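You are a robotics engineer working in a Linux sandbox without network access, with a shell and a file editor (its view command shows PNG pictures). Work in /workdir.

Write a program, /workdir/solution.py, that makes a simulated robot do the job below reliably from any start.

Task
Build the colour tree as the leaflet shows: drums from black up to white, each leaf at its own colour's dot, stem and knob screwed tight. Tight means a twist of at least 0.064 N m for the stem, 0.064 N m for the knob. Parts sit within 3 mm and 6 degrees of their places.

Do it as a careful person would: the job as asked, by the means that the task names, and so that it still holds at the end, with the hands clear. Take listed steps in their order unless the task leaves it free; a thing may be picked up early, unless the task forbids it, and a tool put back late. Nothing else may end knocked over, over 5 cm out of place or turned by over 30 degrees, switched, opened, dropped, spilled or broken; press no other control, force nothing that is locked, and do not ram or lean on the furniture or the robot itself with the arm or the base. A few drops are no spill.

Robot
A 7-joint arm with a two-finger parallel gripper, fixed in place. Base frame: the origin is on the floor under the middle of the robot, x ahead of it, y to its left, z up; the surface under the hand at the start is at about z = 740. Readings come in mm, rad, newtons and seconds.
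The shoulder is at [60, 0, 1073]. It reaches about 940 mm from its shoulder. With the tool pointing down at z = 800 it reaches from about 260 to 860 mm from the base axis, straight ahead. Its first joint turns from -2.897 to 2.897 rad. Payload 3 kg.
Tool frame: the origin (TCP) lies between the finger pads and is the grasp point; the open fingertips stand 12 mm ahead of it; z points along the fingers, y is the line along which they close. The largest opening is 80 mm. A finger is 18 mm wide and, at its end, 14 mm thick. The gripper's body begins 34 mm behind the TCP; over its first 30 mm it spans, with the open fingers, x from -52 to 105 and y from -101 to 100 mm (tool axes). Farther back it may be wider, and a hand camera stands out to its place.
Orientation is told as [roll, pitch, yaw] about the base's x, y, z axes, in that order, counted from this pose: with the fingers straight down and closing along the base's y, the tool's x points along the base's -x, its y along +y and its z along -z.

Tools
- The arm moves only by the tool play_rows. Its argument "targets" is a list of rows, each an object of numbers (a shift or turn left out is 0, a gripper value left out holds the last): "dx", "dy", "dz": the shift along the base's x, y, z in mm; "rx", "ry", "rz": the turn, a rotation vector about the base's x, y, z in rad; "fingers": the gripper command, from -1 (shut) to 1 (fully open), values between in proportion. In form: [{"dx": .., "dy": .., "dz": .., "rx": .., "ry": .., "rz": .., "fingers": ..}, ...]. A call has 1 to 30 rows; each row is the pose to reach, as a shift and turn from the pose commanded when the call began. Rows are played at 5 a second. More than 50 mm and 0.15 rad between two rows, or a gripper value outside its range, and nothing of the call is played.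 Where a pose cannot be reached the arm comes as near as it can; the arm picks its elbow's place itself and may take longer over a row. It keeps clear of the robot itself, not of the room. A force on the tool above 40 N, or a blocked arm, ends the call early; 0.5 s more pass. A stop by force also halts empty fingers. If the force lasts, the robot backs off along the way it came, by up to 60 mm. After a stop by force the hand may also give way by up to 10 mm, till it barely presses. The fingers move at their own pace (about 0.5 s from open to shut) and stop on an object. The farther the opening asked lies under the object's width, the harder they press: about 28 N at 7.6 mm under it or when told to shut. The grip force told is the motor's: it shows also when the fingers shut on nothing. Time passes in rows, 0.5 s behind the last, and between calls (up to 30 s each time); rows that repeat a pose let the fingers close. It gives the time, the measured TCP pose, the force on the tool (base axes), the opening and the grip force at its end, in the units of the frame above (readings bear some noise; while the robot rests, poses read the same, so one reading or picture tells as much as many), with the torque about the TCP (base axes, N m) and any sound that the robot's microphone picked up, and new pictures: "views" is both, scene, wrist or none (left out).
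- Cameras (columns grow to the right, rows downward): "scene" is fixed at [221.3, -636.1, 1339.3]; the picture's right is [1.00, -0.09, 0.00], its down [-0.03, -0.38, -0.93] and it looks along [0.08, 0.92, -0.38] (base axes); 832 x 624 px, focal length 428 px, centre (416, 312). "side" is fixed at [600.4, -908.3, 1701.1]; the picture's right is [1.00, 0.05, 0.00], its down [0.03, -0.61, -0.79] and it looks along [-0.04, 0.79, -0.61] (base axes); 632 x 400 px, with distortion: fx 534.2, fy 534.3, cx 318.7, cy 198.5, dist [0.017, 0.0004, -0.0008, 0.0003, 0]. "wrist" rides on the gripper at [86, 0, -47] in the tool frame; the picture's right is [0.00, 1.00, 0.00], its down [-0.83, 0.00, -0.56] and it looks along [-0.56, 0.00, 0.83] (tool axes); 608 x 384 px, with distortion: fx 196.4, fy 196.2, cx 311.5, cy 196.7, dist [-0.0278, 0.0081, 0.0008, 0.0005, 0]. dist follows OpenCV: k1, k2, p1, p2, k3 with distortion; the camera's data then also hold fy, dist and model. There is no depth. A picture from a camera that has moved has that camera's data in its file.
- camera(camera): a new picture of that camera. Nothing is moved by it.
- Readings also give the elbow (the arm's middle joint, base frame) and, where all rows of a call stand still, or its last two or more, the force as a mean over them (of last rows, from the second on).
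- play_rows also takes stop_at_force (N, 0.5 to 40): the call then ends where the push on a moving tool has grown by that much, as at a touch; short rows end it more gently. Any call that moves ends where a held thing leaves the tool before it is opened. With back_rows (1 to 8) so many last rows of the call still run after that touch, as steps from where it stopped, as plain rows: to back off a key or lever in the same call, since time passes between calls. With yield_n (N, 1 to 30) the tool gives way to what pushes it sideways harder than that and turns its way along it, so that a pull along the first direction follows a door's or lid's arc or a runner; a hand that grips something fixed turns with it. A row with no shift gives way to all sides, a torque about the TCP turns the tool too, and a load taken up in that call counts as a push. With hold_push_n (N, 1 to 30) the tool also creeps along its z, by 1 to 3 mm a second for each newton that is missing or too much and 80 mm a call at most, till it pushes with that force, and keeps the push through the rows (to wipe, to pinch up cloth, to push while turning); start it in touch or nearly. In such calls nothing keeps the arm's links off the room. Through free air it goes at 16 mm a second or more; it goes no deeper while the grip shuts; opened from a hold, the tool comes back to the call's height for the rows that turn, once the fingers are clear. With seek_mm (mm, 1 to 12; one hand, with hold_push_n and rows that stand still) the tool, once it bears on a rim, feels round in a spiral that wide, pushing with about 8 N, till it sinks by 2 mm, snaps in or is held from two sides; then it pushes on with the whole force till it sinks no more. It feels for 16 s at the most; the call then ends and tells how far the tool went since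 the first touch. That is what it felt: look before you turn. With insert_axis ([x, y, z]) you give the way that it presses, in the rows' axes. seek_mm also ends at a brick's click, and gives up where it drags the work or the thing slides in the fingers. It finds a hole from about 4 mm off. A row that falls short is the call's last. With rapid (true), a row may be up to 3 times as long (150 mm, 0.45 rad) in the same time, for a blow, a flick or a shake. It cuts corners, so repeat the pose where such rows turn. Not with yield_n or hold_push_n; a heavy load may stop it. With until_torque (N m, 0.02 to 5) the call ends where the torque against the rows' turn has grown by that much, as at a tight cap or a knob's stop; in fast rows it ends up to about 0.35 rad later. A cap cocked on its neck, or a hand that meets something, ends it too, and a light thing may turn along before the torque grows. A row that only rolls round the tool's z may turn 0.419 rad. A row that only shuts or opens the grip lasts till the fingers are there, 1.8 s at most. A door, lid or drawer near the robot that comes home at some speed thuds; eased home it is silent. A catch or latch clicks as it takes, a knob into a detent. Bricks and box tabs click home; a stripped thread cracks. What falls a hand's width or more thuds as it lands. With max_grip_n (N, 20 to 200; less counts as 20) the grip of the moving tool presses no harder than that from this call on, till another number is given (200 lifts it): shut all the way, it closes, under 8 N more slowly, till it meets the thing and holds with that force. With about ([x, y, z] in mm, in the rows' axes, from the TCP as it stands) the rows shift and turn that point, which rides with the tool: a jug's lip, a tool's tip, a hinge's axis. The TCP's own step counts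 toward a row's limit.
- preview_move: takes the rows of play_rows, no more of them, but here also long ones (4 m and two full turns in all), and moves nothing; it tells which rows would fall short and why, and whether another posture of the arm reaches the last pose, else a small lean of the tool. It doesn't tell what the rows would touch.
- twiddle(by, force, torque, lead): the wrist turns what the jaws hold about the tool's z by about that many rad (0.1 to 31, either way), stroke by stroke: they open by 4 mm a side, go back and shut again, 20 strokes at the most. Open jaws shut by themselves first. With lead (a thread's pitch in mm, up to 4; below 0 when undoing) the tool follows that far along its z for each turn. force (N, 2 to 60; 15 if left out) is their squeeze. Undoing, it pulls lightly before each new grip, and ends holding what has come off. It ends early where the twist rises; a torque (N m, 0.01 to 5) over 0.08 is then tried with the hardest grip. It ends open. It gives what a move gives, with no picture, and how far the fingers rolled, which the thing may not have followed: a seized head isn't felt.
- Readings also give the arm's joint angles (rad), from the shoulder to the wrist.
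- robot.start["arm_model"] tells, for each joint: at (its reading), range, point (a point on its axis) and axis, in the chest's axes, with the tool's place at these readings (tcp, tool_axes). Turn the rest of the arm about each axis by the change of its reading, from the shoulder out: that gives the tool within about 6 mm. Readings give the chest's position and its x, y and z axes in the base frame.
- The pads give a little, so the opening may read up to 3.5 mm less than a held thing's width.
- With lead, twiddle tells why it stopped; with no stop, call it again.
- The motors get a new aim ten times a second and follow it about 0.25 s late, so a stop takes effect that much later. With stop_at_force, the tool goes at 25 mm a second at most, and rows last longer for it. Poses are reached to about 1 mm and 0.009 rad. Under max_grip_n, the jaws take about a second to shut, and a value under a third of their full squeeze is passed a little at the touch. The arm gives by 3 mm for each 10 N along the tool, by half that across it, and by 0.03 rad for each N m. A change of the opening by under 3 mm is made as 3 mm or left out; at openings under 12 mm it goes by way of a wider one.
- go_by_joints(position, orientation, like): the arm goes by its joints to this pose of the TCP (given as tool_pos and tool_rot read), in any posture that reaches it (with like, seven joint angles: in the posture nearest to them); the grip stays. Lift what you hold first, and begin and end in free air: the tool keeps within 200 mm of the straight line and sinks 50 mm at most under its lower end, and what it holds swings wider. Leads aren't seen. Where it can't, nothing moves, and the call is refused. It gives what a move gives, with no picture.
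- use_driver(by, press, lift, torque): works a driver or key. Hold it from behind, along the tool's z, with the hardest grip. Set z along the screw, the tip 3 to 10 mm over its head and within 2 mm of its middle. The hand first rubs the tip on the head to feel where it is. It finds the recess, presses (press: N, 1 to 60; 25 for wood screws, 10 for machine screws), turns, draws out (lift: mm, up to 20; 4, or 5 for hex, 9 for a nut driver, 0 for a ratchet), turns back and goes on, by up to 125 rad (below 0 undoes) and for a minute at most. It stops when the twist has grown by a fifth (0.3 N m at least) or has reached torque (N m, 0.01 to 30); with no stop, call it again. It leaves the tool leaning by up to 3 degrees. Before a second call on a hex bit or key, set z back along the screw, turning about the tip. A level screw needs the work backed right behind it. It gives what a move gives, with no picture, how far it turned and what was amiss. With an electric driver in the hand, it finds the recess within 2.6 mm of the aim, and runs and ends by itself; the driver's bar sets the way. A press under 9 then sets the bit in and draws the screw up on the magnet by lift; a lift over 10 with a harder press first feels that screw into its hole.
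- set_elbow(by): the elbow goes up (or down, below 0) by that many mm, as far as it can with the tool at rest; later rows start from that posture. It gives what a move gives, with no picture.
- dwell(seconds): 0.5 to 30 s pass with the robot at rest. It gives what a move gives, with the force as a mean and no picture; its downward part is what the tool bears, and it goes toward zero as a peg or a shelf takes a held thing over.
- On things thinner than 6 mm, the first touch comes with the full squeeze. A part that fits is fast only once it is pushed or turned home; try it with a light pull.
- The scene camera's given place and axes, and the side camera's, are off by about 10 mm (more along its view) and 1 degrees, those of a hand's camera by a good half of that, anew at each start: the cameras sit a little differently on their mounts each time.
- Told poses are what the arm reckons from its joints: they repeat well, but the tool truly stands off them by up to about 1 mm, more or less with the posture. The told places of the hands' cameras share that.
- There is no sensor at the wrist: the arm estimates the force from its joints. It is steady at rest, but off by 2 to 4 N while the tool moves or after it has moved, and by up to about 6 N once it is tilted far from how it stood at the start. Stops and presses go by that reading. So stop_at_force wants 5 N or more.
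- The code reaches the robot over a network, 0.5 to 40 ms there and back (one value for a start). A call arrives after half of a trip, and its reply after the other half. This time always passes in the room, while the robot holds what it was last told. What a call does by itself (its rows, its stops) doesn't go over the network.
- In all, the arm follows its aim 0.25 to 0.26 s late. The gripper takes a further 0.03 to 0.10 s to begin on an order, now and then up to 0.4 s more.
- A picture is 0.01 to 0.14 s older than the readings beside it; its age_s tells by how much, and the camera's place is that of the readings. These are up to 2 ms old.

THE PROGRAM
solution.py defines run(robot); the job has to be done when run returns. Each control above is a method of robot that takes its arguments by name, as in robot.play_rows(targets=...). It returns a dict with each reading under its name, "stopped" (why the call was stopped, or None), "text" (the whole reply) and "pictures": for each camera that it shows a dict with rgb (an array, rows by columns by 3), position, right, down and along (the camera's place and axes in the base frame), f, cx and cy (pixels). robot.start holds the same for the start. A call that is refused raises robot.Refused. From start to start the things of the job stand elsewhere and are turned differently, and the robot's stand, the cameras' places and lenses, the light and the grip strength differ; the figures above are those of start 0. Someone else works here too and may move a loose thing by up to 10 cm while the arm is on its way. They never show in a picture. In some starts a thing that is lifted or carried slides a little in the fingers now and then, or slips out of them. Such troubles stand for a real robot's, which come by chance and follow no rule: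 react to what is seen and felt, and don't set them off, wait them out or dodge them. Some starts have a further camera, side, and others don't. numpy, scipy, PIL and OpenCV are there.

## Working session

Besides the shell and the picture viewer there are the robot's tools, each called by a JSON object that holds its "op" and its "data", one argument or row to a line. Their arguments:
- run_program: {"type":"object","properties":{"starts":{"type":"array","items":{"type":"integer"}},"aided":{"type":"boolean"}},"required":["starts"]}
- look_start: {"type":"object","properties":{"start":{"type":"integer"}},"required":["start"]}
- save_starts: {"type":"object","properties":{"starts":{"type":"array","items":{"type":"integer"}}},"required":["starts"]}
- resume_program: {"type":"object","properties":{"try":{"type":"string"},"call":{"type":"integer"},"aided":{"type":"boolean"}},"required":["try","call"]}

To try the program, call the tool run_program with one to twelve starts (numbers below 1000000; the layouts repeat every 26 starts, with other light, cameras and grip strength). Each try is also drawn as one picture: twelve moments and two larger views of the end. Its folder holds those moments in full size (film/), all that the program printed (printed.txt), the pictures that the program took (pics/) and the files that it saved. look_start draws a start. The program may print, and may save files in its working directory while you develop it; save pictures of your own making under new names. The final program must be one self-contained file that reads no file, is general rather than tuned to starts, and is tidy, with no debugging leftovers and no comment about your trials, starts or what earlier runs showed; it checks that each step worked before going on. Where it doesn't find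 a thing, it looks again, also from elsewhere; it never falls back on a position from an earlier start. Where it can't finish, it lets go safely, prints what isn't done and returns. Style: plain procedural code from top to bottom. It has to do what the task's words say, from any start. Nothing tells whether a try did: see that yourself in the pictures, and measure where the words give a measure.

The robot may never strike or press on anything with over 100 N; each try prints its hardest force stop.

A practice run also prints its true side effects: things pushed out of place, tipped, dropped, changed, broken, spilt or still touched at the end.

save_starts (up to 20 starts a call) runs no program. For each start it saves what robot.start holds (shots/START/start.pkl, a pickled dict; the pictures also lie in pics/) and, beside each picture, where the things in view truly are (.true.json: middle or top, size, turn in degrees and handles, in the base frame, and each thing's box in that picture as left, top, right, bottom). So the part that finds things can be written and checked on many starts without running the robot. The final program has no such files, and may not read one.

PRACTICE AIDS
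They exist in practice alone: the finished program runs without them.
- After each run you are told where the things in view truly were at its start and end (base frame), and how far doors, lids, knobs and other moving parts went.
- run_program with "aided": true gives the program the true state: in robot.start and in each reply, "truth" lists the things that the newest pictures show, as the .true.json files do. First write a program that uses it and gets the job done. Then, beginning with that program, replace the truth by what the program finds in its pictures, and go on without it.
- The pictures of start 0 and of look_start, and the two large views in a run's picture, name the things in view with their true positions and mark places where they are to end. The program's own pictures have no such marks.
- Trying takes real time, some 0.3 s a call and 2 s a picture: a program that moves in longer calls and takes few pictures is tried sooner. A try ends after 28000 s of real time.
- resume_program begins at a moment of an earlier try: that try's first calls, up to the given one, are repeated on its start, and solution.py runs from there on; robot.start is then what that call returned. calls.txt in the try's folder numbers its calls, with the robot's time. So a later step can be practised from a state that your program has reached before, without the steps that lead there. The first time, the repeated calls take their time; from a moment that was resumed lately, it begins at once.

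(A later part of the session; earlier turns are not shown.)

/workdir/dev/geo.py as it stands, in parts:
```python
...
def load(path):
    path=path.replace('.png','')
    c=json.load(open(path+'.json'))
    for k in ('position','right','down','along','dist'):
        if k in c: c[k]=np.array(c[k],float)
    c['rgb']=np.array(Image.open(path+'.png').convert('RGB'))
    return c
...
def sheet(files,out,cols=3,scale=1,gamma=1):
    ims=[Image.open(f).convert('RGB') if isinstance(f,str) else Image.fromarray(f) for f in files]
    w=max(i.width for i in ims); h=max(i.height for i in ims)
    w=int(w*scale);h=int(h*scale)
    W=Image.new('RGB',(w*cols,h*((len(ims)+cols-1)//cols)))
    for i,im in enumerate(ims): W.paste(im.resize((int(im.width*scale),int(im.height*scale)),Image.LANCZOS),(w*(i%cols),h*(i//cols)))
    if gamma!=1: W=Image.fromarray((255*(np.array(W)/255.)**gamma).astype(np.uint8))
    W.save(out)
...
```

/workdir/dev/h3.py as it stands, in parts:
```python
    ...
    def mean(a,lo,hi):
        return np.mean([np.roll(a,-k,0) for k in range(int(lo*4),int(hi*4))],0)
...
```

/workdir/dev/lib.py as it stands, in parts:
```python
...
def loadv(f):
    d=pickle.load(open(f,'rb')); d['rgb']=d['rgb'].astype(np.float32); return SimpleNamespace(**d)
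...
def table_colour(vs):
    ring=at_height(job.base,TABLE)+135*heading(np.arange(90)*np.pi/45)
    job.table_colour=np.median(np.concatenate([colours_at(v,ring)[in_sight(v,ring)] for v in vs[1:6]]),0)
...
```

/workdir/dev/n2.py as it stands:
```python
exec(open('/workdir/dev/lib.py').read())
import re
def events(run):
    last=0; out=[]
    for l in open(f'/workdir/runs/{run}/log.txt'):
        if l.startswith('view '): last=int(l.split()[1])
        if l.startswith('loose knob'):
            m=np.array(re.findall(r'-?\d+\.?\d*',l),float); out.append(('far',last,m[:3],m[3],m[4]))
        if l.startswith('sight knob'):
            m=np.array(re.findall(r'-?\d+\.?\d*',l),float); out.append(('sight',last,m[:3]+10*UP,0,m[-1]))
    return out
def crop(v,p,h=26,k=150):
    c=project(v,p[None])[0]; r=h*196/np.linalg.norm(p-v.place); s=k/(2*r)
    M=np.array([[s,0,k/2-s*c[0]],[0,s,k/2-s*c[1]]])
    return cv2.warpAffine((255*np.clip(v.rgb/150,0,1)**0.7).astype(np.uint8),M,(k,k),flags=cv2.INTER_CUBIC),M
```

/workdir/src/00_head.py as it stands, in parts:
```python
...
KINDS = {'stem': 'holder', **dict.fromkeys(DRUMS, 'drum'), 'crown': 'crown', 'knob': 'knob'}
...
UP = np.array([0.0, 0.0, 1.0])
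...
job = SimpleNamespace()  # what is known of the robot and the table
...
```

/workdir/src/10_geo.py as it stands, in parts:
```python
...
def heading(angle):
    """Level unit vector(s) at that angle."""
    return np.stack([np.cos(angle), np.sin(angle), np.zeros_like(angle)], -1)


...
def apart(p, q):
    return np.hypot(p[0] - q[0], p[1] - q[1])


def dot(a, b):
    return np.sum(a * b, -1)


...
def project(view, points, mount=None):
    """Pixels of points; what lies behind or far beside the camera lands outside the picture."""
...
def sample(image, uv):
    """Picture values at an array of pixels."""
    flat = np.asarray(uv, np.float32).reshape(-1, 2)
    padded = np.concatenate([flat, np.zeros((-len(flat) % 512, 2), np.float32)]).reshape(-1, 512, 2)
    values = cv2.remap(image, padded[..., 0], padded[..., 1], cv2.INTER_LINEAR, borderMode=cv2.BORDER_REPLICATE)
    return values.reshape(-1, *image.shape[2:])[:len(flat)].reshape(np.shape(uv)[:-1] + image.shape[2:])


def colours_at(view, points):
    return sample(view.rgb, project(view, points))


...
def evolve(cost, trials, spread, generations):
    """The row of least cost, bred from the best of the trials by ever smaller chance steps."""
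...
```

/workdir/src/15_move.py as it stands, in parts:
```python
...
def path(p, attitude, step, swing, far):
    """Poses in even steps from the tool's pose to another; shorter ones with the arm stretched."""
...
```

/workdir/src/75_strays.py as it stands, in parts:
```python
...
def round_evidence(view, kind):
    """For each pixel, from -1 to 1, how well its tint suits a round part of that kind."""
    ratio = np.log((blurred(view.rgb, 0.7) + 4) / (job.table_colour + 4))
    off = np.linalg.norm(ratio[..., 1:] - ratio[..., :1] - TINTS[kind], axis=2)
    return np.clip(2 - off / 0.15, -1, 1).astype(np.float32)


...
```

View /tmp/m.png

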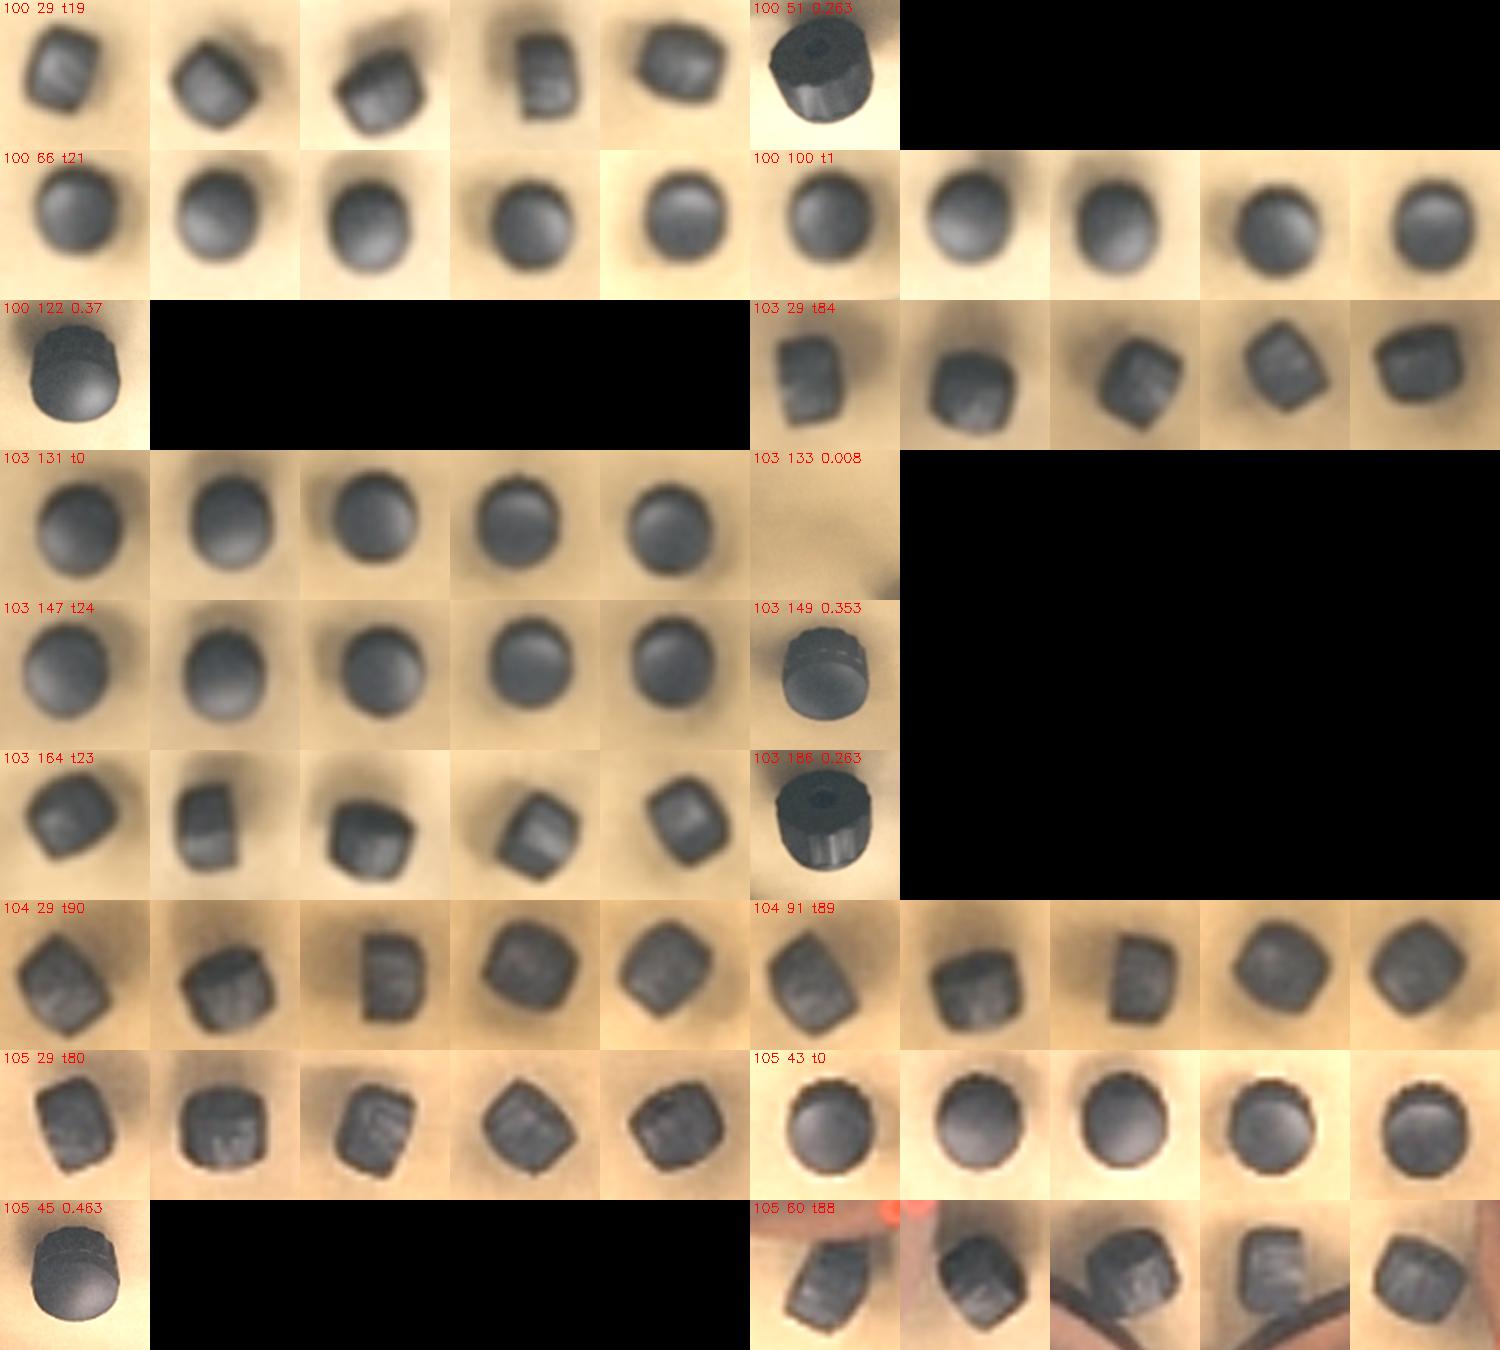

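```bash
cd /workdir; cat >> dev/n2.py <<'EOF'
PROFILES={'knob':((14.8,-10.5),(14.8,3),(13.4,8),(7,11.5)),'drum':((19.8,-12),(19.8,12)),'crown':((35.8,-1.75),(35.8,1.75),(14,12.2))}
def silhouette(view, rings, poses):
    ray = view.place - poses[:, :3]
    distance = np.linalg.norm(ray, axis=1, keepdims=True)
    axis = poses[:, 3:] / np.linalg.norm(poses[:, 3:], axis=1, keepdims=True)
    side = np.cross(ray, axis)
    side /= np.linalg.norm(side, axis=1, keepdims=True)
    up = np.cross(side, ray / distance)
    facing, rising = dot(axis, ray / distance)[:, None], dot(axis, up)[:, None]
    ways = heading(np.arange(24) * np.pi / 12)
    extent = np.max([(height * rising * ways[:, 1] + radius * np.hypot(ways[:, 0], facing * ways[:, 1]))
                     / (1 - height * facing / distance) for radius, height in rings], 0)
    reach = (extent[:, None] / np.maximum(ways @ ways.T, 1e-3)).min(2)
    outward = ways[:, :1] * side[:, None] + ways[:, 1:2] * up[:, None]
    return poses[:, None, :3] + reach[..., None] * outward, outward
def refine(views,kind,middle,out=1.2,sat=1.0,rings=None):
    rings=rings or PROFILES[kind]
    def cost(poses):
        total=0
        for view in views:
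            rim,outward=silhouette(view,rings,poses)
            step=np.linalg.norm(colours_at(view,rim+out*outward)-colours_at(view,rim-out*outward),axis=2)
            total=total-(step/(step+sat*job.table_colour.mean())).mean(1)/len(views)
        return total
    spread=np.array([2,2,2,.25,.25,.25])
    fits=np.array([evolve(cost,np.tile([*middle,*axis],(30,1)),spread,18) for axis in (UP,-UP,*heading(np.arange(6)*np.pi/3))])
    fits[:,3:]/=np.linalg.norm(fits[:,3:],axis=1,keepdims=True)
    c=cost(fits); return fits[np.argsort(c)],-np.sort(c)
def tc(run):
    import pickle
    job.table_colour=None
    vs=[loadv(f'/workdir/runs/{run}/view%03d.pkl'%i) for i in range(1,9)]
    m=[v for v in vs if v.base is not None]; job.mount=m[0].mount; job.base=m[0].base; table_colour(vs)
EOF
cat > dev/n3.py <<'EOF'
exec(open('/workdir/dev/n2.py').read())
rows=[]
for run in ('057_start100','057_start103','057_start104','057_start105'):
    prev=None; tc(run)
    for kind,last,p,tilt,sc in events(run):
        L=lambda i: loadv(f'/workdir/runs/{run}/view%03d.pkl'%i)
        if kind=='far' and sc>0.425 and p[2]<800 and (prev is None or apart(prev,p)>20):
            prev=p; vs=[L(i) for i in range(last-4,last+1)]; t0=time.time(); fits,c=refine(vs,'knob',p); f=fits[0]
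            other=[cc for ff,cc in zip(fits,c) if ff[3:]@f[3:]<0.8]
            print(run,last,f,c[0].round(3),'next',np.round(other[:2],3),[round(ff[3:]@f[3:],1) for ff in fits if ff[3:]@f[3:]<0.8][:2],round(time.time()-t0,1))
            for v in vs:
                im,M=crop(v,f[:3],22); uv=project(v,np.r_[silhouette(v,PROFILES['knob'],f[None])[0][0],[f[:3]+11*f[3:]]])
                for k,q in enumerate(np.c_[uv,np.ones(len(uv))]@M.T): cv2.circle(im,tuple(np.round(q).astype(int)),1+2*(k==24),(255,0,0),-1)
                rows.append(im)
sheet(rows,'/tmp/m.png',10,1)
EOF
python3 dev/n3.py
```

```text
057_start100 29 [169.555 563.239 754.413  -0.808   0.589  -0.027] 0.321 next [0.306 0.306] [np.float64(-1.0), np.float64(-1.0)] 2.9
057_start100 66 [325.098 280.42  749.621  -0.061   0.053   0.997] 0.338 next [0.335] [np.float64(-1.0)] 2.9
057_start100 100 [354.645 205.339 750.099  -0.038  -0.065   0.997] 0.323 next [0.321] [np.float64(-1.0)] 2.8
057_start103 29 [ 549.234 -505.917  755.326   -0.686   -0.725    0.062] 0.268 next [0.259 0.259] [np.float64(-1.0), np.float64(-1.0)] 3.1
057_start103 131 [ 452.483 -568.021  750.315    0.012    0.029    1.   ] 0.31 next [0.308 0.308] [np.float64(-1.0), np.float64(-1.0)] 2.9
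057_start103 147 [ 529.506 -554.341  750.582   -0.01     0.027    1.   ] 0.297 next [0.296] [np.float64(-1.0)] 3.2
057_start103 164 [420.67  -81.747 755.487   0.979   0.196   0.058] 0.339 next [0.318 0.318] [np.float64(-1.0), np.float64(-1.0)] 3.1
057_start104 29 [ 783.296 -143.745  756.05    -0.46     0.887    0.03 ] 0.297 next [0.276 0.276] [np.float64(-1.0), np.float64(-1.0)] 3.0
057_start104 91 [ 784.901 -164.496  755.252   -0.312    0.947    0.084] 0.315 next [0.291 0.291] [np.float64(-1.0), np.float64(-1.0)] 3.1
057_start105 29 [744.303 -51.293 756.396   0.236  -0.972  -0.009] 0.371 next [0.35 0.35] [np.float64(-1.0), np.float64(-1.0)] 2.9
057_start105 43 [423.806 255.481 751.366  -0.014  -0.003   1.   ] 0.458 next [0.454 0.454] [np.float64(-1.0), np.float64(-1.0)] 2.9
057_start105 60 [484.542 245.267 755.911  -0.099  -0.991   0.095] 0.304 next [0.28 0.28] [np.float64(-1.0), np.float64(-1.0)] 3.0
```

View /tmp/m.png

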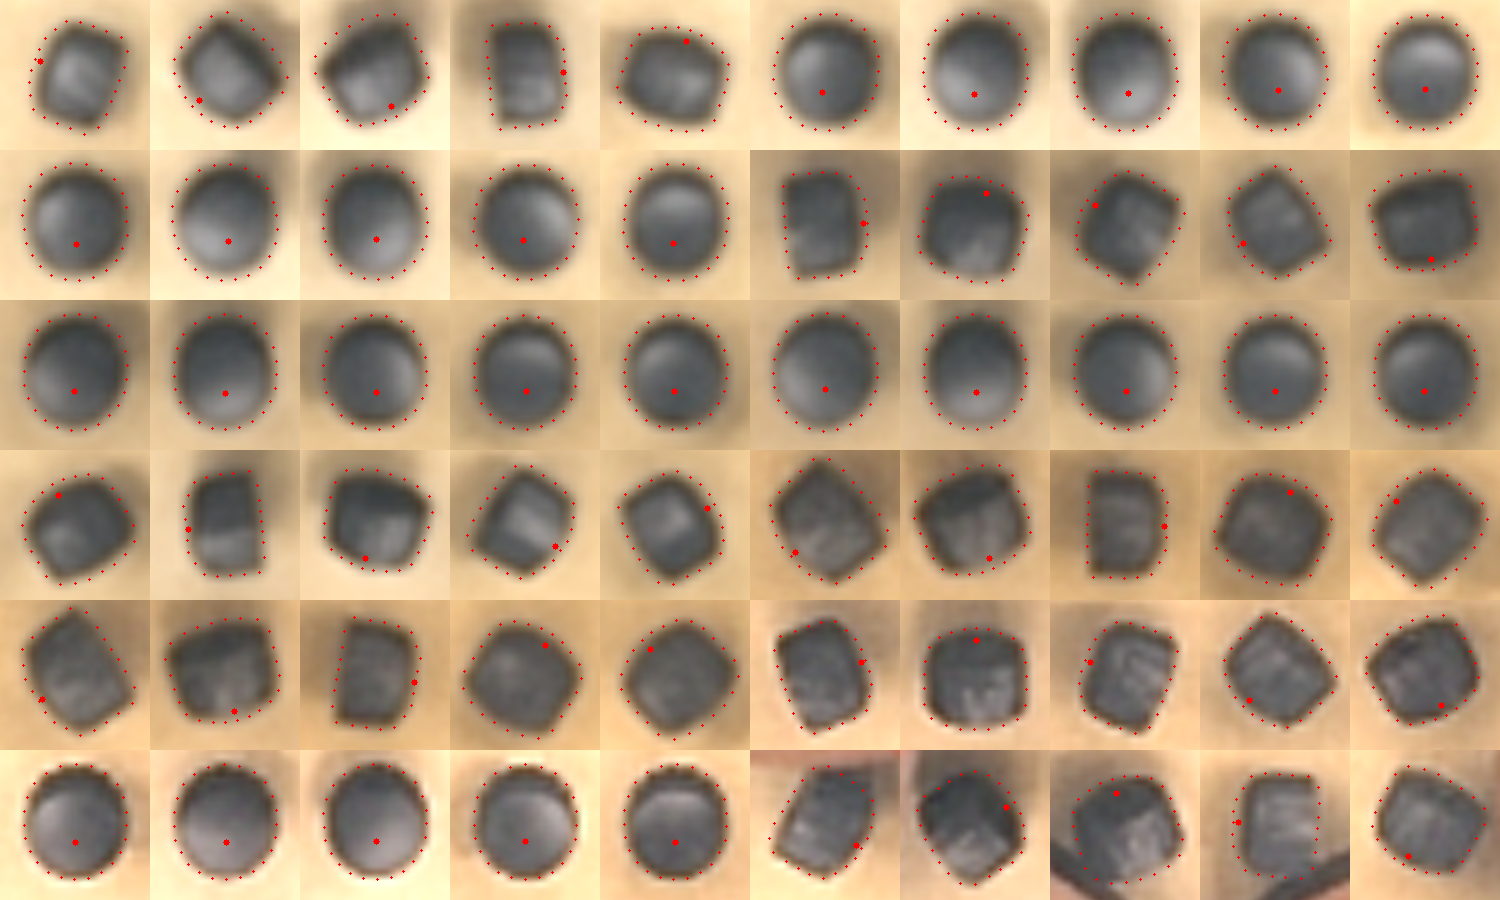

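```bash
cd /workdir; nproc; grep -c "^loose .*\(drum\|crown\|knob\)" runs/*/log.txt | grep -v ":0" | tr '\n' ' '; cat > dev/n4.py <<'EOF'
exec(open('/workdir/dev/n2.py').read())
from multiprocessing import Pool
cv2.setNumThreads(1)
def cases():
    for f in sorted(glob.glob('/workdir/runs/0[3-9]*/log.txt')):
        last=0; run=f.split('/')[3]; seen=[]
        for l in open(f):
            if l.startswith('view '): last=int(l.split()[1])
            m=re.match(r'loose (.*drum|crown|knob) \[(.*)\] tilt (\S+) (\S+)',l)
            if m and os.path.exists(f'/workdir/runs/{run}/view%03d.pkl'%last):
                p=np.array(m[2].split(),float)
                if all(n!=m[1] or np.linalg.norm(p-q)>15 for n,q in seen):
                    seen.append((m[1],p)); yield run,last,m[1],p,float(m[3]),float(m[4])
def one(c):
    run,last,name,p,tilt,sc=c
    vs=[loadv(f'/workdir/runs/{run}/view%03d.pkl'%i) for i in range(last-4,last+1)]
    try: tc(run)
    except Exception:
        job.mount=vs[0].mount; job.base=vs[0].base
        st=sorted(glob.glob(f'/workdir/runs/{run}/state*.pkl'))
        if not st: return None
        job.table_colour=pickle.load(open(st[0],'rb'))['table_colour']
    job.mount=vs[0].mount
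    fits,s=refine(vs,KINDS[name],p); f=fits[0]
    t=[t for v in vs for t in v.truth or [] if t['name'].startswith(name)]
    ev=np.mean([sample(round_evidence(v,KINDS[name]),project(v,f[None,:3]+0.6*(silhouette(v,PROFILES[KINDS[name]],f[None])[0][0]-f[:3]))).mean() for v in vs])
    return c,f,s[0],t[-1] if t else None,ev
if __name__=='__main__':
    C=list(cases()); print(len(C))
    with Pool(os.cpu_count()) as P: R=[r for r in P.map(one,C) if r]
    pickle.dump(R,open('/tmp/n4.pkl','wb'))
EOF
OMP_NUM_THREADS=1 OPENBLAS_NUM_THREADS=1 timeout 570 python3 dev/n4.py; python3 - <<'EOF'
import pickle,numpy as np
np.set_printoptions(suppress=True,precision=1,linewidth=200)
for (run,last,name,p,tilt,sc),f,s,t,ev in sorted(pickle.load(open('/tmp/n4.pkl','rb')),key=lambda r:(r[0][2],-r[0][5])):
    a=np.degrees(np.arccos(f[5]))
    if t: 
        c=np.array(t['centre']); print(run[:3],run[9:],name[:6],f'old {sc:.2f} new {s:.2f} ev {ev:.1f} | err old {np.linalg.norm(p-c):.1f} new {np.linalg.norm(f[:3]-c):.1f} | tilt true {t["tilt"]:.0f} old {tilt:.0f} new {a:.0f}')
    else: print(run[:3],run[9:],name[:6],f'old {sc:.2f} new {s:.2f} ev {ev:.1f}',f[:3].round(),f'old {tilt:.0f} new {a:.0f}')
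EOF
```

```text
2
runs/038_start18/log.txt:11 runs/038_start20/log.txt:6 runs/038_start21/log.txt:31 runs/038_start22/log.txt:13 runs/038_start23/log.txt:11 runs/038_start24/log.txt:12 runs/039_start78/log.txt:2 runs/039_start79/log.txt:1 runs/039_start88/log.txt:1 runs/041_start91/log.txt:1 runs/041_start93/log.txt:5 runs/041_start94/log.txt:1 runs/042_start96/log.txt:4 runs/042_start98/log.txt:1 runs/042_start99/log.txt:2 runs/043_start106/log.txt:4 runs/055_start117/log.txt:1 runs/055_start121/log.txt:10 runs/057_start100/log.txt:15 runs/057_start101/log.txt:10 runs/057_start103/log.txt:22 runs/057_start104/log.txt:14 runs/057_start105/log.txt:8 126
039 78 black  old 0.73 new 0.40 ev 1.0 | err old 1.3 new 1.9 | tilt true 0 old 1 new 4
038 18 black  old 0.72 new 0.31 ev 1.0 | err old 190.2 new 190.2 | tilt true 0 old 2 new 177
038 24 black  old 0.70 new 0.42 ev 1.0 | err old 2.0 new 1.7 | tilt true 0 old 1 new 178
038 20 black  old 0.67 new 0.41 ev 1.0 | err old 2.0 new 1.3 | tilt true 48 old 53 new 51
038 22 black  old 0.64 new 0.31 ev 1.0 | err old 1.7 new 1.9 | tilt true 0 old 2 new 178
038 20 black  old 0.63 new 0.45 ev 1.0 | err old 1.5 new 1.1 | tilt true 0 old 10 new 2
038 24 black  old 0.61 new 0.36 ev 0.7 | err old 1.7 new 1.3 | tilt true 90 old 89 new 89
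038 23 black  old 0.57 new 0.13 ev 0.9 | err old 1.2 new 1.8 | tilt true 180 old 8 new 176
038 18 black  old 0.54 new 0.30 ev 1.0 | err old 218.5 new 220.3 | tilt true 0 old 5 new 58
038 21 black  old 0.53 new 0.12 ev 0.9 | err old 3.4 new 1.2 | tilt true 0 old 11 new 5
038 23 black  old 0.53 new 0.35 ev 1.0 | err old 4.6 new 2.1 | tilt true 180 old 22 new 2
038 21 black  old 0.52 new 0.27 ev 1.0 | err old 6.9 new 1.8 | tilt true 0 old 26 new 2
038 23 black  old 0.27 new 0.14 ev -1.0 | err old 422.8 new 427.0 | tilt true 180 old 41 new 130
038 21 black  old 0.22 new 0.10 ev -0.2 | err old 406.8 new 403.1 | tilt true 0 old 74 new 78
042 99 crown old 0.63 new 0.27 ev 0.3 | err old 4.4 new 5.8 | tilt true 0 old 5 new 173
042 98 crown old 0.56 new 0.30 ev 0.2 | err old 4.3 new 6.4 | tilt true 0 old 3 new 4
055 117 crown old 0.54 new 0.29 ev -0.0 | err old 4.9 new 6.9 | tilt true 0 old 4 new 174
041 93 crown old 0.49 new 0.22 ev 0.0 | err old 3.4 new 7.2 | tilt true 0 old 5 new 174
041 93 crown old 0.35 new 0.22 ev 0.9 | err old 655.3 new 661.0 | tilt true 0 old 8 new 88
041 93 crown old 0.34 new 0.21 ev 1.0 | err old 264.7 new 273.6 | tilt true 0 old 18 new 128
041 93 crown old 0.33 new 0.20 ev 1.0 | err old 366.0 new 361.1 | tilt true 0 old 20 new 46
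041 93 crown old 0.31 new 0.22 ev 0.9 | err old 780.8 new 770.9 | tilt true 0 old 16 new 91
038 24 dark g old 0.67 new 0.33 ev 1.0 | err old 1.3 new 1.5 | tilt true 0 old 2 new 178
038 20 dark g old 0.66 new 0.37 ev 1.0 | err old 1.6 new 1.1 | tilt true 0 old 1 new 178
038 18 dark g old 0.61 new 0.37 ev 1.0 | err old 1.6 new 0.9 | tilt true 0 old 2 new 2
039 79 dark g old 0.60 new 0.27 ev 0.9 | err old 2.5 new 2.1 | tilt true 0 old 1 new 175
038 22 dark g old 0.59 new 0.36 ev 1.0 | err old 2.1 new 2.0 | tilt true 0 old 2 new 178
038 21 dark g old 0.47 new 0.25 ev 1.0 | err old 1.9 new 1.8 | tilt true 180 old 0 new 1
038 23 dark g old 0.41 new 0.26 ev -0.2 | err old 588.6 new 588.7 | tilt true 90 old 67 new 129
038 21 dark g old 0.39 new 0.22 ev -0.3 | err old 536.8 new 534.4 | tilt true 180 old 74 new 58
043 106 dark g old 0.36 new 0.18 ev 0.9 | err old 841.8 new 836.8 | tilt true 90 old 11 new 72
043 106 dark g old 0.36 new 0.19 ev 0.4 | err old 873.4 new 868.9 | tilt true 90 old 81 new 72
038 21 dark g old 0.35 new 0.17 ev 0.7 | err old 402.1 new 401.0 | tilt true 180 old 81 new 121
038 23 dark g old 0.34 new 0.16 ev -0.7 | err old 533.2 new 532.8 | tilt true 90 old 23 new 128
038 23 dark g old 0.32 new 0.18 ev 0.3 | err old 398.6 new 397.4 | tilt true 90 old 13 new 71
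043 106 dark g old 0.31 new 0.17 ev 0.9 | err old 822.7 new 818.0 | tilt true 90 old 14 new 66
038 23 dark g old 0.25 new 0.12 ev -0.1 | err old 183.6 new 182.0 | tilt true 90 old 45 new 70
038 23 dark g old 0.24 new 0.14 ev -0.0 | err old 184.3 new 188.3 | tilt true 90 old 74 new 101
043 106 dark g old 0.23 new 0.13 ev 0.1 | err old 832.9 new 830.8 | tilt true 90 old 12 new 66
039 88 knob old 0.60 new 0.31 ev 1.0 [792. -18. 744.] old 9 new 176
057 105 knob old 0.55 new 0.46 ev 1.0 [424. 255. 751.] old 0 new 1
057 105 knob old 0.55 new 0.30 ev 1.0 [485. 245. 756.] old 88 new 85
057 103 knob old 0.54 new 0.30 ev 1.0 [ 530. -554.  751.] old 24 new 2
057 101 knob old 0.54 new 0.24 ev 1.0 [793. -96. 751.] old 16 new 2
057 105 knob old 0.53 new 0.37 ev 1.0 [744. -51. 756.] old 80 new 91
057 103 knob old 0.52 new 0.31 ev 1.0 [ 452. -568.  750.] old 0 new 2
057 104 knob old 0.51 new 0.32 ev 1.0 [ 785. -164.  755.] old 89 new 85
057 104 knob old 0.50 new 0.30 ev 1.0 [ 783. -144.  756.] old 90 new 88
055 121 knob old 0.50 new 0.37 ev 1.0 [635. -51. 751.] old 2 new 2
057 103 knob old 0.48 new 0.27 ev 0.9 [ 549. -506.  755.] old 84 new 86
057 100 knob old 0.47 new 0.32 ev 0.9 [355. 205. 750.] old 1 new 4
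057 100 knob old 0.46 new 0.34 ev 0.9 [325. 280. 750.] old 21 new 5
057 103 knob old 0.46 new 0.34 ev 0.8 [421. -82. 755.] old 23 new 87
055 121 knob old 0.45 new 0.31 ev 0.7 [705.  45. 755.] old 88 new 87
057 101 knob old 0.45 new 0.23 ev -0.2 [892. 203. 880.] old 46 new 142
057 100 knob old 0.43 new 0.32 ev 0.5 [170. 563. 754.] old 19 new 92
057 101 knob old 0.42 new 0.23 ev -0.3 [884. 187. 880.] old 64 new 145
057 100 knob old 0.41 new 0.16 ev -0.1 [791. 217. 846.] old 65 new 95
042 96 knob old 0.39 new 0.22 ev -0.3 [560. 275. 888.] old 9 new 50
057 104 knob old 0.37 new 0.18 ev 0.6 [564. 627. 752.] old 90 new 87
055 121 knob old 0.37 new 0.21 ev 0.7 [931. 168. 757.] old 88 new 84
055 121 knob old 0.35 new 0.18 ev 0.6 [682. 430. 750.] old 15 new 91
057 101 knob old 0.34 new 0.18 ev 0.4 [714. 547. 756.] old 35 new 86
057 104 knob old 0.34 new 0.16 ev 0.7 [807. 371. 764.] old 86 new 91
057 104 knob old 0.32 new 0.15 ev 0.8 [644. 544. 756.] old 82 new 97
042 96 knob old 0.32 new 0.18 ev 0.6 [649. 409. 736.] old 11 new 72
057 103 knob old 0.31 new 0.15 ev 0.5 [807. 130. 740.] old 16 new 61
057 101 knob old 0.31 new 0.15 ev -0.7 [921. 189. 790.] old 69 new 93
057 100 knob old 0.31 new 0.17 ev 0.4 [432. 711. 753.] old 87 new 89
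057 103 knob old 0.29 new 0.15 ev -0.5 [ 481. -304.  875.] old 34 new 58
057 103 knob old 0.28 new 0.16 ev -0.5 [ 460. -299.  882.] old 49 new 82
055 121 knob old 0.27 new 0.11 ev 0.1 [190. 197. 769.] old 22 new 118
057 103 knob old 0.27 new 0.14 ev -0.1 [390.  62. 856.] old 41 new 105
057 103 knob old 0.27 new 0.14 ev -0.0 [349. 239. 926.] old 40 new 127
057 103 knob old 0.26 new 0.15 ev -0.0 [349. 236. 926.] old 51 new 130
057 101 knob old 0.25 new 0.12 ev 0.1 [255. 308. 904.] old 86 new 121
057 100 knob old 0.25 new 0.12 ev -0.1 [190. 326. 898.] old 85 new 20
055 121 knob old 0.25 new 0.15 ev -0.4 [375. 112. 931.] old 53 new 68
057 101 knob old 0.24 new 0.12 ev 0.3 [346. 177. 863.] old 40 new 102
057 100 knob old 0.23 new 0.11 ev -0.1 [190. 340. 884.] old 81 new 74
042 96 knob old 0.21 new 0.13 ev 0.1 [297. 101. 899.] old 74 new 126
042 96 knob old 0.18 new 0.11 ev -0.1 [241. 244. 933.] old 25 new 86
038 22 mid gr old 0.84 new 0.47 ev 1.0 | err old 317.8 new 318.2 | tilt true 0 old 3 new 178
038 18 mid gr old 0.67 new 0.27 ev 1.0 | err old 1.3 new 1.3 | tilt true 0 old 3 new 3
038 24 mid gr old 0.64 new 0.23 ev 1.0 | err old 0.8 new 2.0 | tilt true 0 old 4 new 69
041 94 mid gr old 0.64 new 0.23 ev 1.0 | err old 0.4 new 2.6 | tilt true 0 old 2 new 68
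038 18 mid gr old 0.63 new 0.23 ev 1.0 | err old 0.5 new 2.1 | tilt true 0 old 1 new 111
038 24 mid gr old 0.59 new 0.29 ev 1.0 | err old 2.0 new 1.2 | tilt true 0 old 5 new 178
038 20 mid gr old 0.58 new 0.27 ev 1.0 | err old 1.4 new 1.9 | tilt true 0 old 6 new 69
038 22 mid gr old 0.50 new 0.34 ev 1.0 | err old 378.6 new 377.5 | tilt true 0 old 18 new 57
038 21 mid gr old 0.40 new 0.21 ev -0.4 | err old 383.9 new 384.7 | tilt true 90 old 80 new 48
038 21 mid gr old 0.40 new 0.22 ev -0.2 | err old 376.8 new 375.4 | tilt true 90 old 73 new 52
038 21 mid gr old 0.39 new 0.17 ev -0.3 | err old 390.0 new 388.5 | tilt true 90 old 8 new 112
038 21 mid gr old 0.39 new 0.18 ev -0.3 | err old 381.1 new 374.2 | tilt true 90 old 20 new 173
038 21 mid gr old 0.35 new 0.16 ev 0.6 | err old 282.4 new 282.7 | tilt true 90 old 72 new 120
038 21 mid gr old 0.34 new 0.14 ev -0.6 | err old 372.3 new 369.0 | tilt true 90 old 78 new 100
038 21 mid gr old 0.34 new 0.15 ev -0.6 | err old 363.5 new 364.4 | tilt true 90 old 74 new 90
038 21 mid gr old 0.34 new 0.15 ev 0.5 | err old 347.8 new 343.9 | tilt true 90 old 10 new 105
038 24 mid gr old 0.28 new 0.15 ev 0.5 | err old 418.1 new 415.9 | tilt true 0 old 5 new 75
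038 21 mid gr old 0.24 new 0.13 ev -0.3 | err old 372.3 new 371.7 | tilt true 90 old 37 new 138
038 21 mid gr old 0.23 new 0.11 ev -0.1 | err old 517.5 new 524.5 | tilt true 90 old 29 new 93
038 18 mid gr old 0.19 new 0.12 ev -0.6 | err old 243.4 new 243.2 | tilt true 0 old 36 new 77
038 22 pale g old 0.80 new 0.48 ev 1.0 | err old 1.4 new 1.5 | tilt true 0 old 3 new 2
038 22 pale g old 0.73 new 0.30 ev 1.0 | err old 1.6 new 1.6 | tilt true 0 old 1 new 179
038 24 pale g old 0.73 new 0.31 ev 1.0 | err old 1.2 new 1.1 | tilt true 0 old 2 new 178
038 20 pale g old 0.72 new 0.32 ev 1.0 | err old 0.8 new 1.0 | tilt true 0 old 2 new 2
041 91 pale g old 0.70 new 0.29 ev 1.0 | err old 1.0 new 0.7 | tilt true 0 old 2 new 3
038 24 pale g old 0.69 new 0.46 ev 1.0 | err old 2.3 new 1.6 | tilt true 0 old 2 new 179
042 99 pale g old 0.69 new 0.31 ev 1.0 | err old 1.5 new 0.7 | tilt true 0 old 8 new 2
038 18 pale g old 0.62 new 0.41 ev 1.0 | err old 333.0 new 332.5 | tilt true 0 old 0 new 179
038 18 pale g old 0.61 new 0.43 ev 1.0 | err old 405.3 new 403.9 | tilt true 0 old 3 new 178
038 18 pale g old 0.54 new 0.18 ev 1.0 | err old 52.0 new 51.9 | tilt true 0 old 3 new 177
038 22 pale g old 0.30 new 0.19 ev -0.9 | err old 158.3 new 161.6 | tilt true 0 old 39 new 115
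038 24 pale g old 0.25 new 0.17 ev -0.9 | err old 248.0 new 238.9 | tilt true 0 old 49 new 98
038 18 pale g old 0.21 new 0.14 ev 0.1 | err old 281.3 new 281.6 | tilt true 0 old 72 new 76
039 78 white  old 0.79 new 0.48 ev 1.0 | err old 2.1 new 1.6 | tilt true 180 old 1 new 179
038 20 white  old 0.77 new 0.48 ev 1.0 | err old 1.7 new 0.7 | tilt true 180 old 4 new 173
038 22 white  old 0.77 new 0.35 ev 1.0 | err old 95.2 new 96.1 | tilt true 0 old 1 new 179
038 18 white  old 0.76 new 0.45 ev 1.0 | err old 2.3 new 0.5 | tilt true 0 old 1 new 180
038 24 white  old 0.75 new 0.43 ev 1.0 | err old 2.1 new 1.1 | tilt true 0 old 6 new 1
038 22 white  old 0.69 new 0.30 ev 1.0 | err old 80.4 new 81.9 | tilt true 0 old 2 new 179
038 24 white  old 0.61 new 0.49 ev 1.0 | err old 4.6 new 0.5 | tilt true 0 old 5 new 1
038 22 white  old 0.60 new 0.23 ev 1.0 | err old 256.2 new 256.8 | tilt true 0 old 5 new 173
038 24 white  old 0.28 new 0.22 ev -1.0 | err old 226.6 new 227.0 | tilt true 0 old 74 new 63
038 22 white  old 0.23 new 0.14 ev -0.9 | err old 152.8 new 151.0 | tilt true 0 old 66 new 125
038 22 white  old 0.18 new 0.13 ev -0.4 | err old 337.8 new 335.9 | tilt true 0 old 56 new 121
```

```bash
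cd /workdir; grep "^stock" runs/057_start102/log.txt | cut -c1-700; for r in runs/*_start24 runs/*_start50 runs/*_start76 runs/*_start102; do [ -f $r/log.txt ] && { echo $r; awk '/^===== knob/{on=1} on' $r/log.txt | grep "^attitude\|^held\|^sight" | head -8; }; done 2>/dev/null | tail -30; grep -h "^sight knob" runs/0[3-5]*/log.txt | awk '{gsub(/[\[\]]/," "); print int(sqrt(($3-60)^2+$4^2)/20)*20}' | sort -n | uniq -c | tr '\n' ' '
```

```text
stock {'black drum': array([628.52144655,  41.85591272, 740.        ]), 'dark grey drum': array([426.02144655, 253.35591272, 740.        ]), 'mid grey drum': array([273.22144655, 357.75591272, 740.        ]), 'pale grey drum': array([712.12144655,   5.45591272, 740.        ]), 'white drum': array([417.22144655, 356.85591272, 740.        ]), 'knob': array([942.72144655, -14.94408728, 740.        ]), 'stem': array([346.22144655, 578.05591272, 740.        ]), 'crown': array([ 872.82144655, -129.94408728,  740.        ])} {'light blue': array([587.39658605, 467.89886247,   3.92820131]), 'green': array([506.68889438, 548.41139879,   3.92820131]), 'lime': array([614.29914994, 441.06135036,   3.928
runs/023_start24
attitude [3.124 0.72  0.   ] 3.375 0.169
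sight knob [944.845 -15.873 740.   ] [-0.1 -0.4  0. ] 0.31
sight knob [944.245 -15.973 740.   ] [-0.6 -0.1  0. ] 0.19
runs/024_start24
attitude [3.124 0.81  0.   ] 3.269 2.276
sight knob [943.402 -15.77  740.   ] [-1.  -0.5  0. ] 0.294
sight knob [943.002 -16.17  740.   ] [-0.4 -0.4  0. ] 0.206
attitude [-2.898  0.81   0.   ] 3.504 2.919
sight knob [943.602 -16.07  740.   ] [0.6 0.1 0. ] 0.339
sight knob [943.102 -16.57  740.   ] [-0.5 -0.5  0. ] 0.242
held knob [-14.772  -0.     13.347] 29.2
attitude [1.282 0.81  0.   ] 15.886 26.186
runs/038_start24
runs/010_start50
runs/043_start102
runs/057_start102
      2 340       2 360       5 440       2 460       2 520       8 540       5 560       8 580       6 600       5 660      14 680       8 700      11 720       4 740       4 760       2 780       4 800       8 820      10 840 
```

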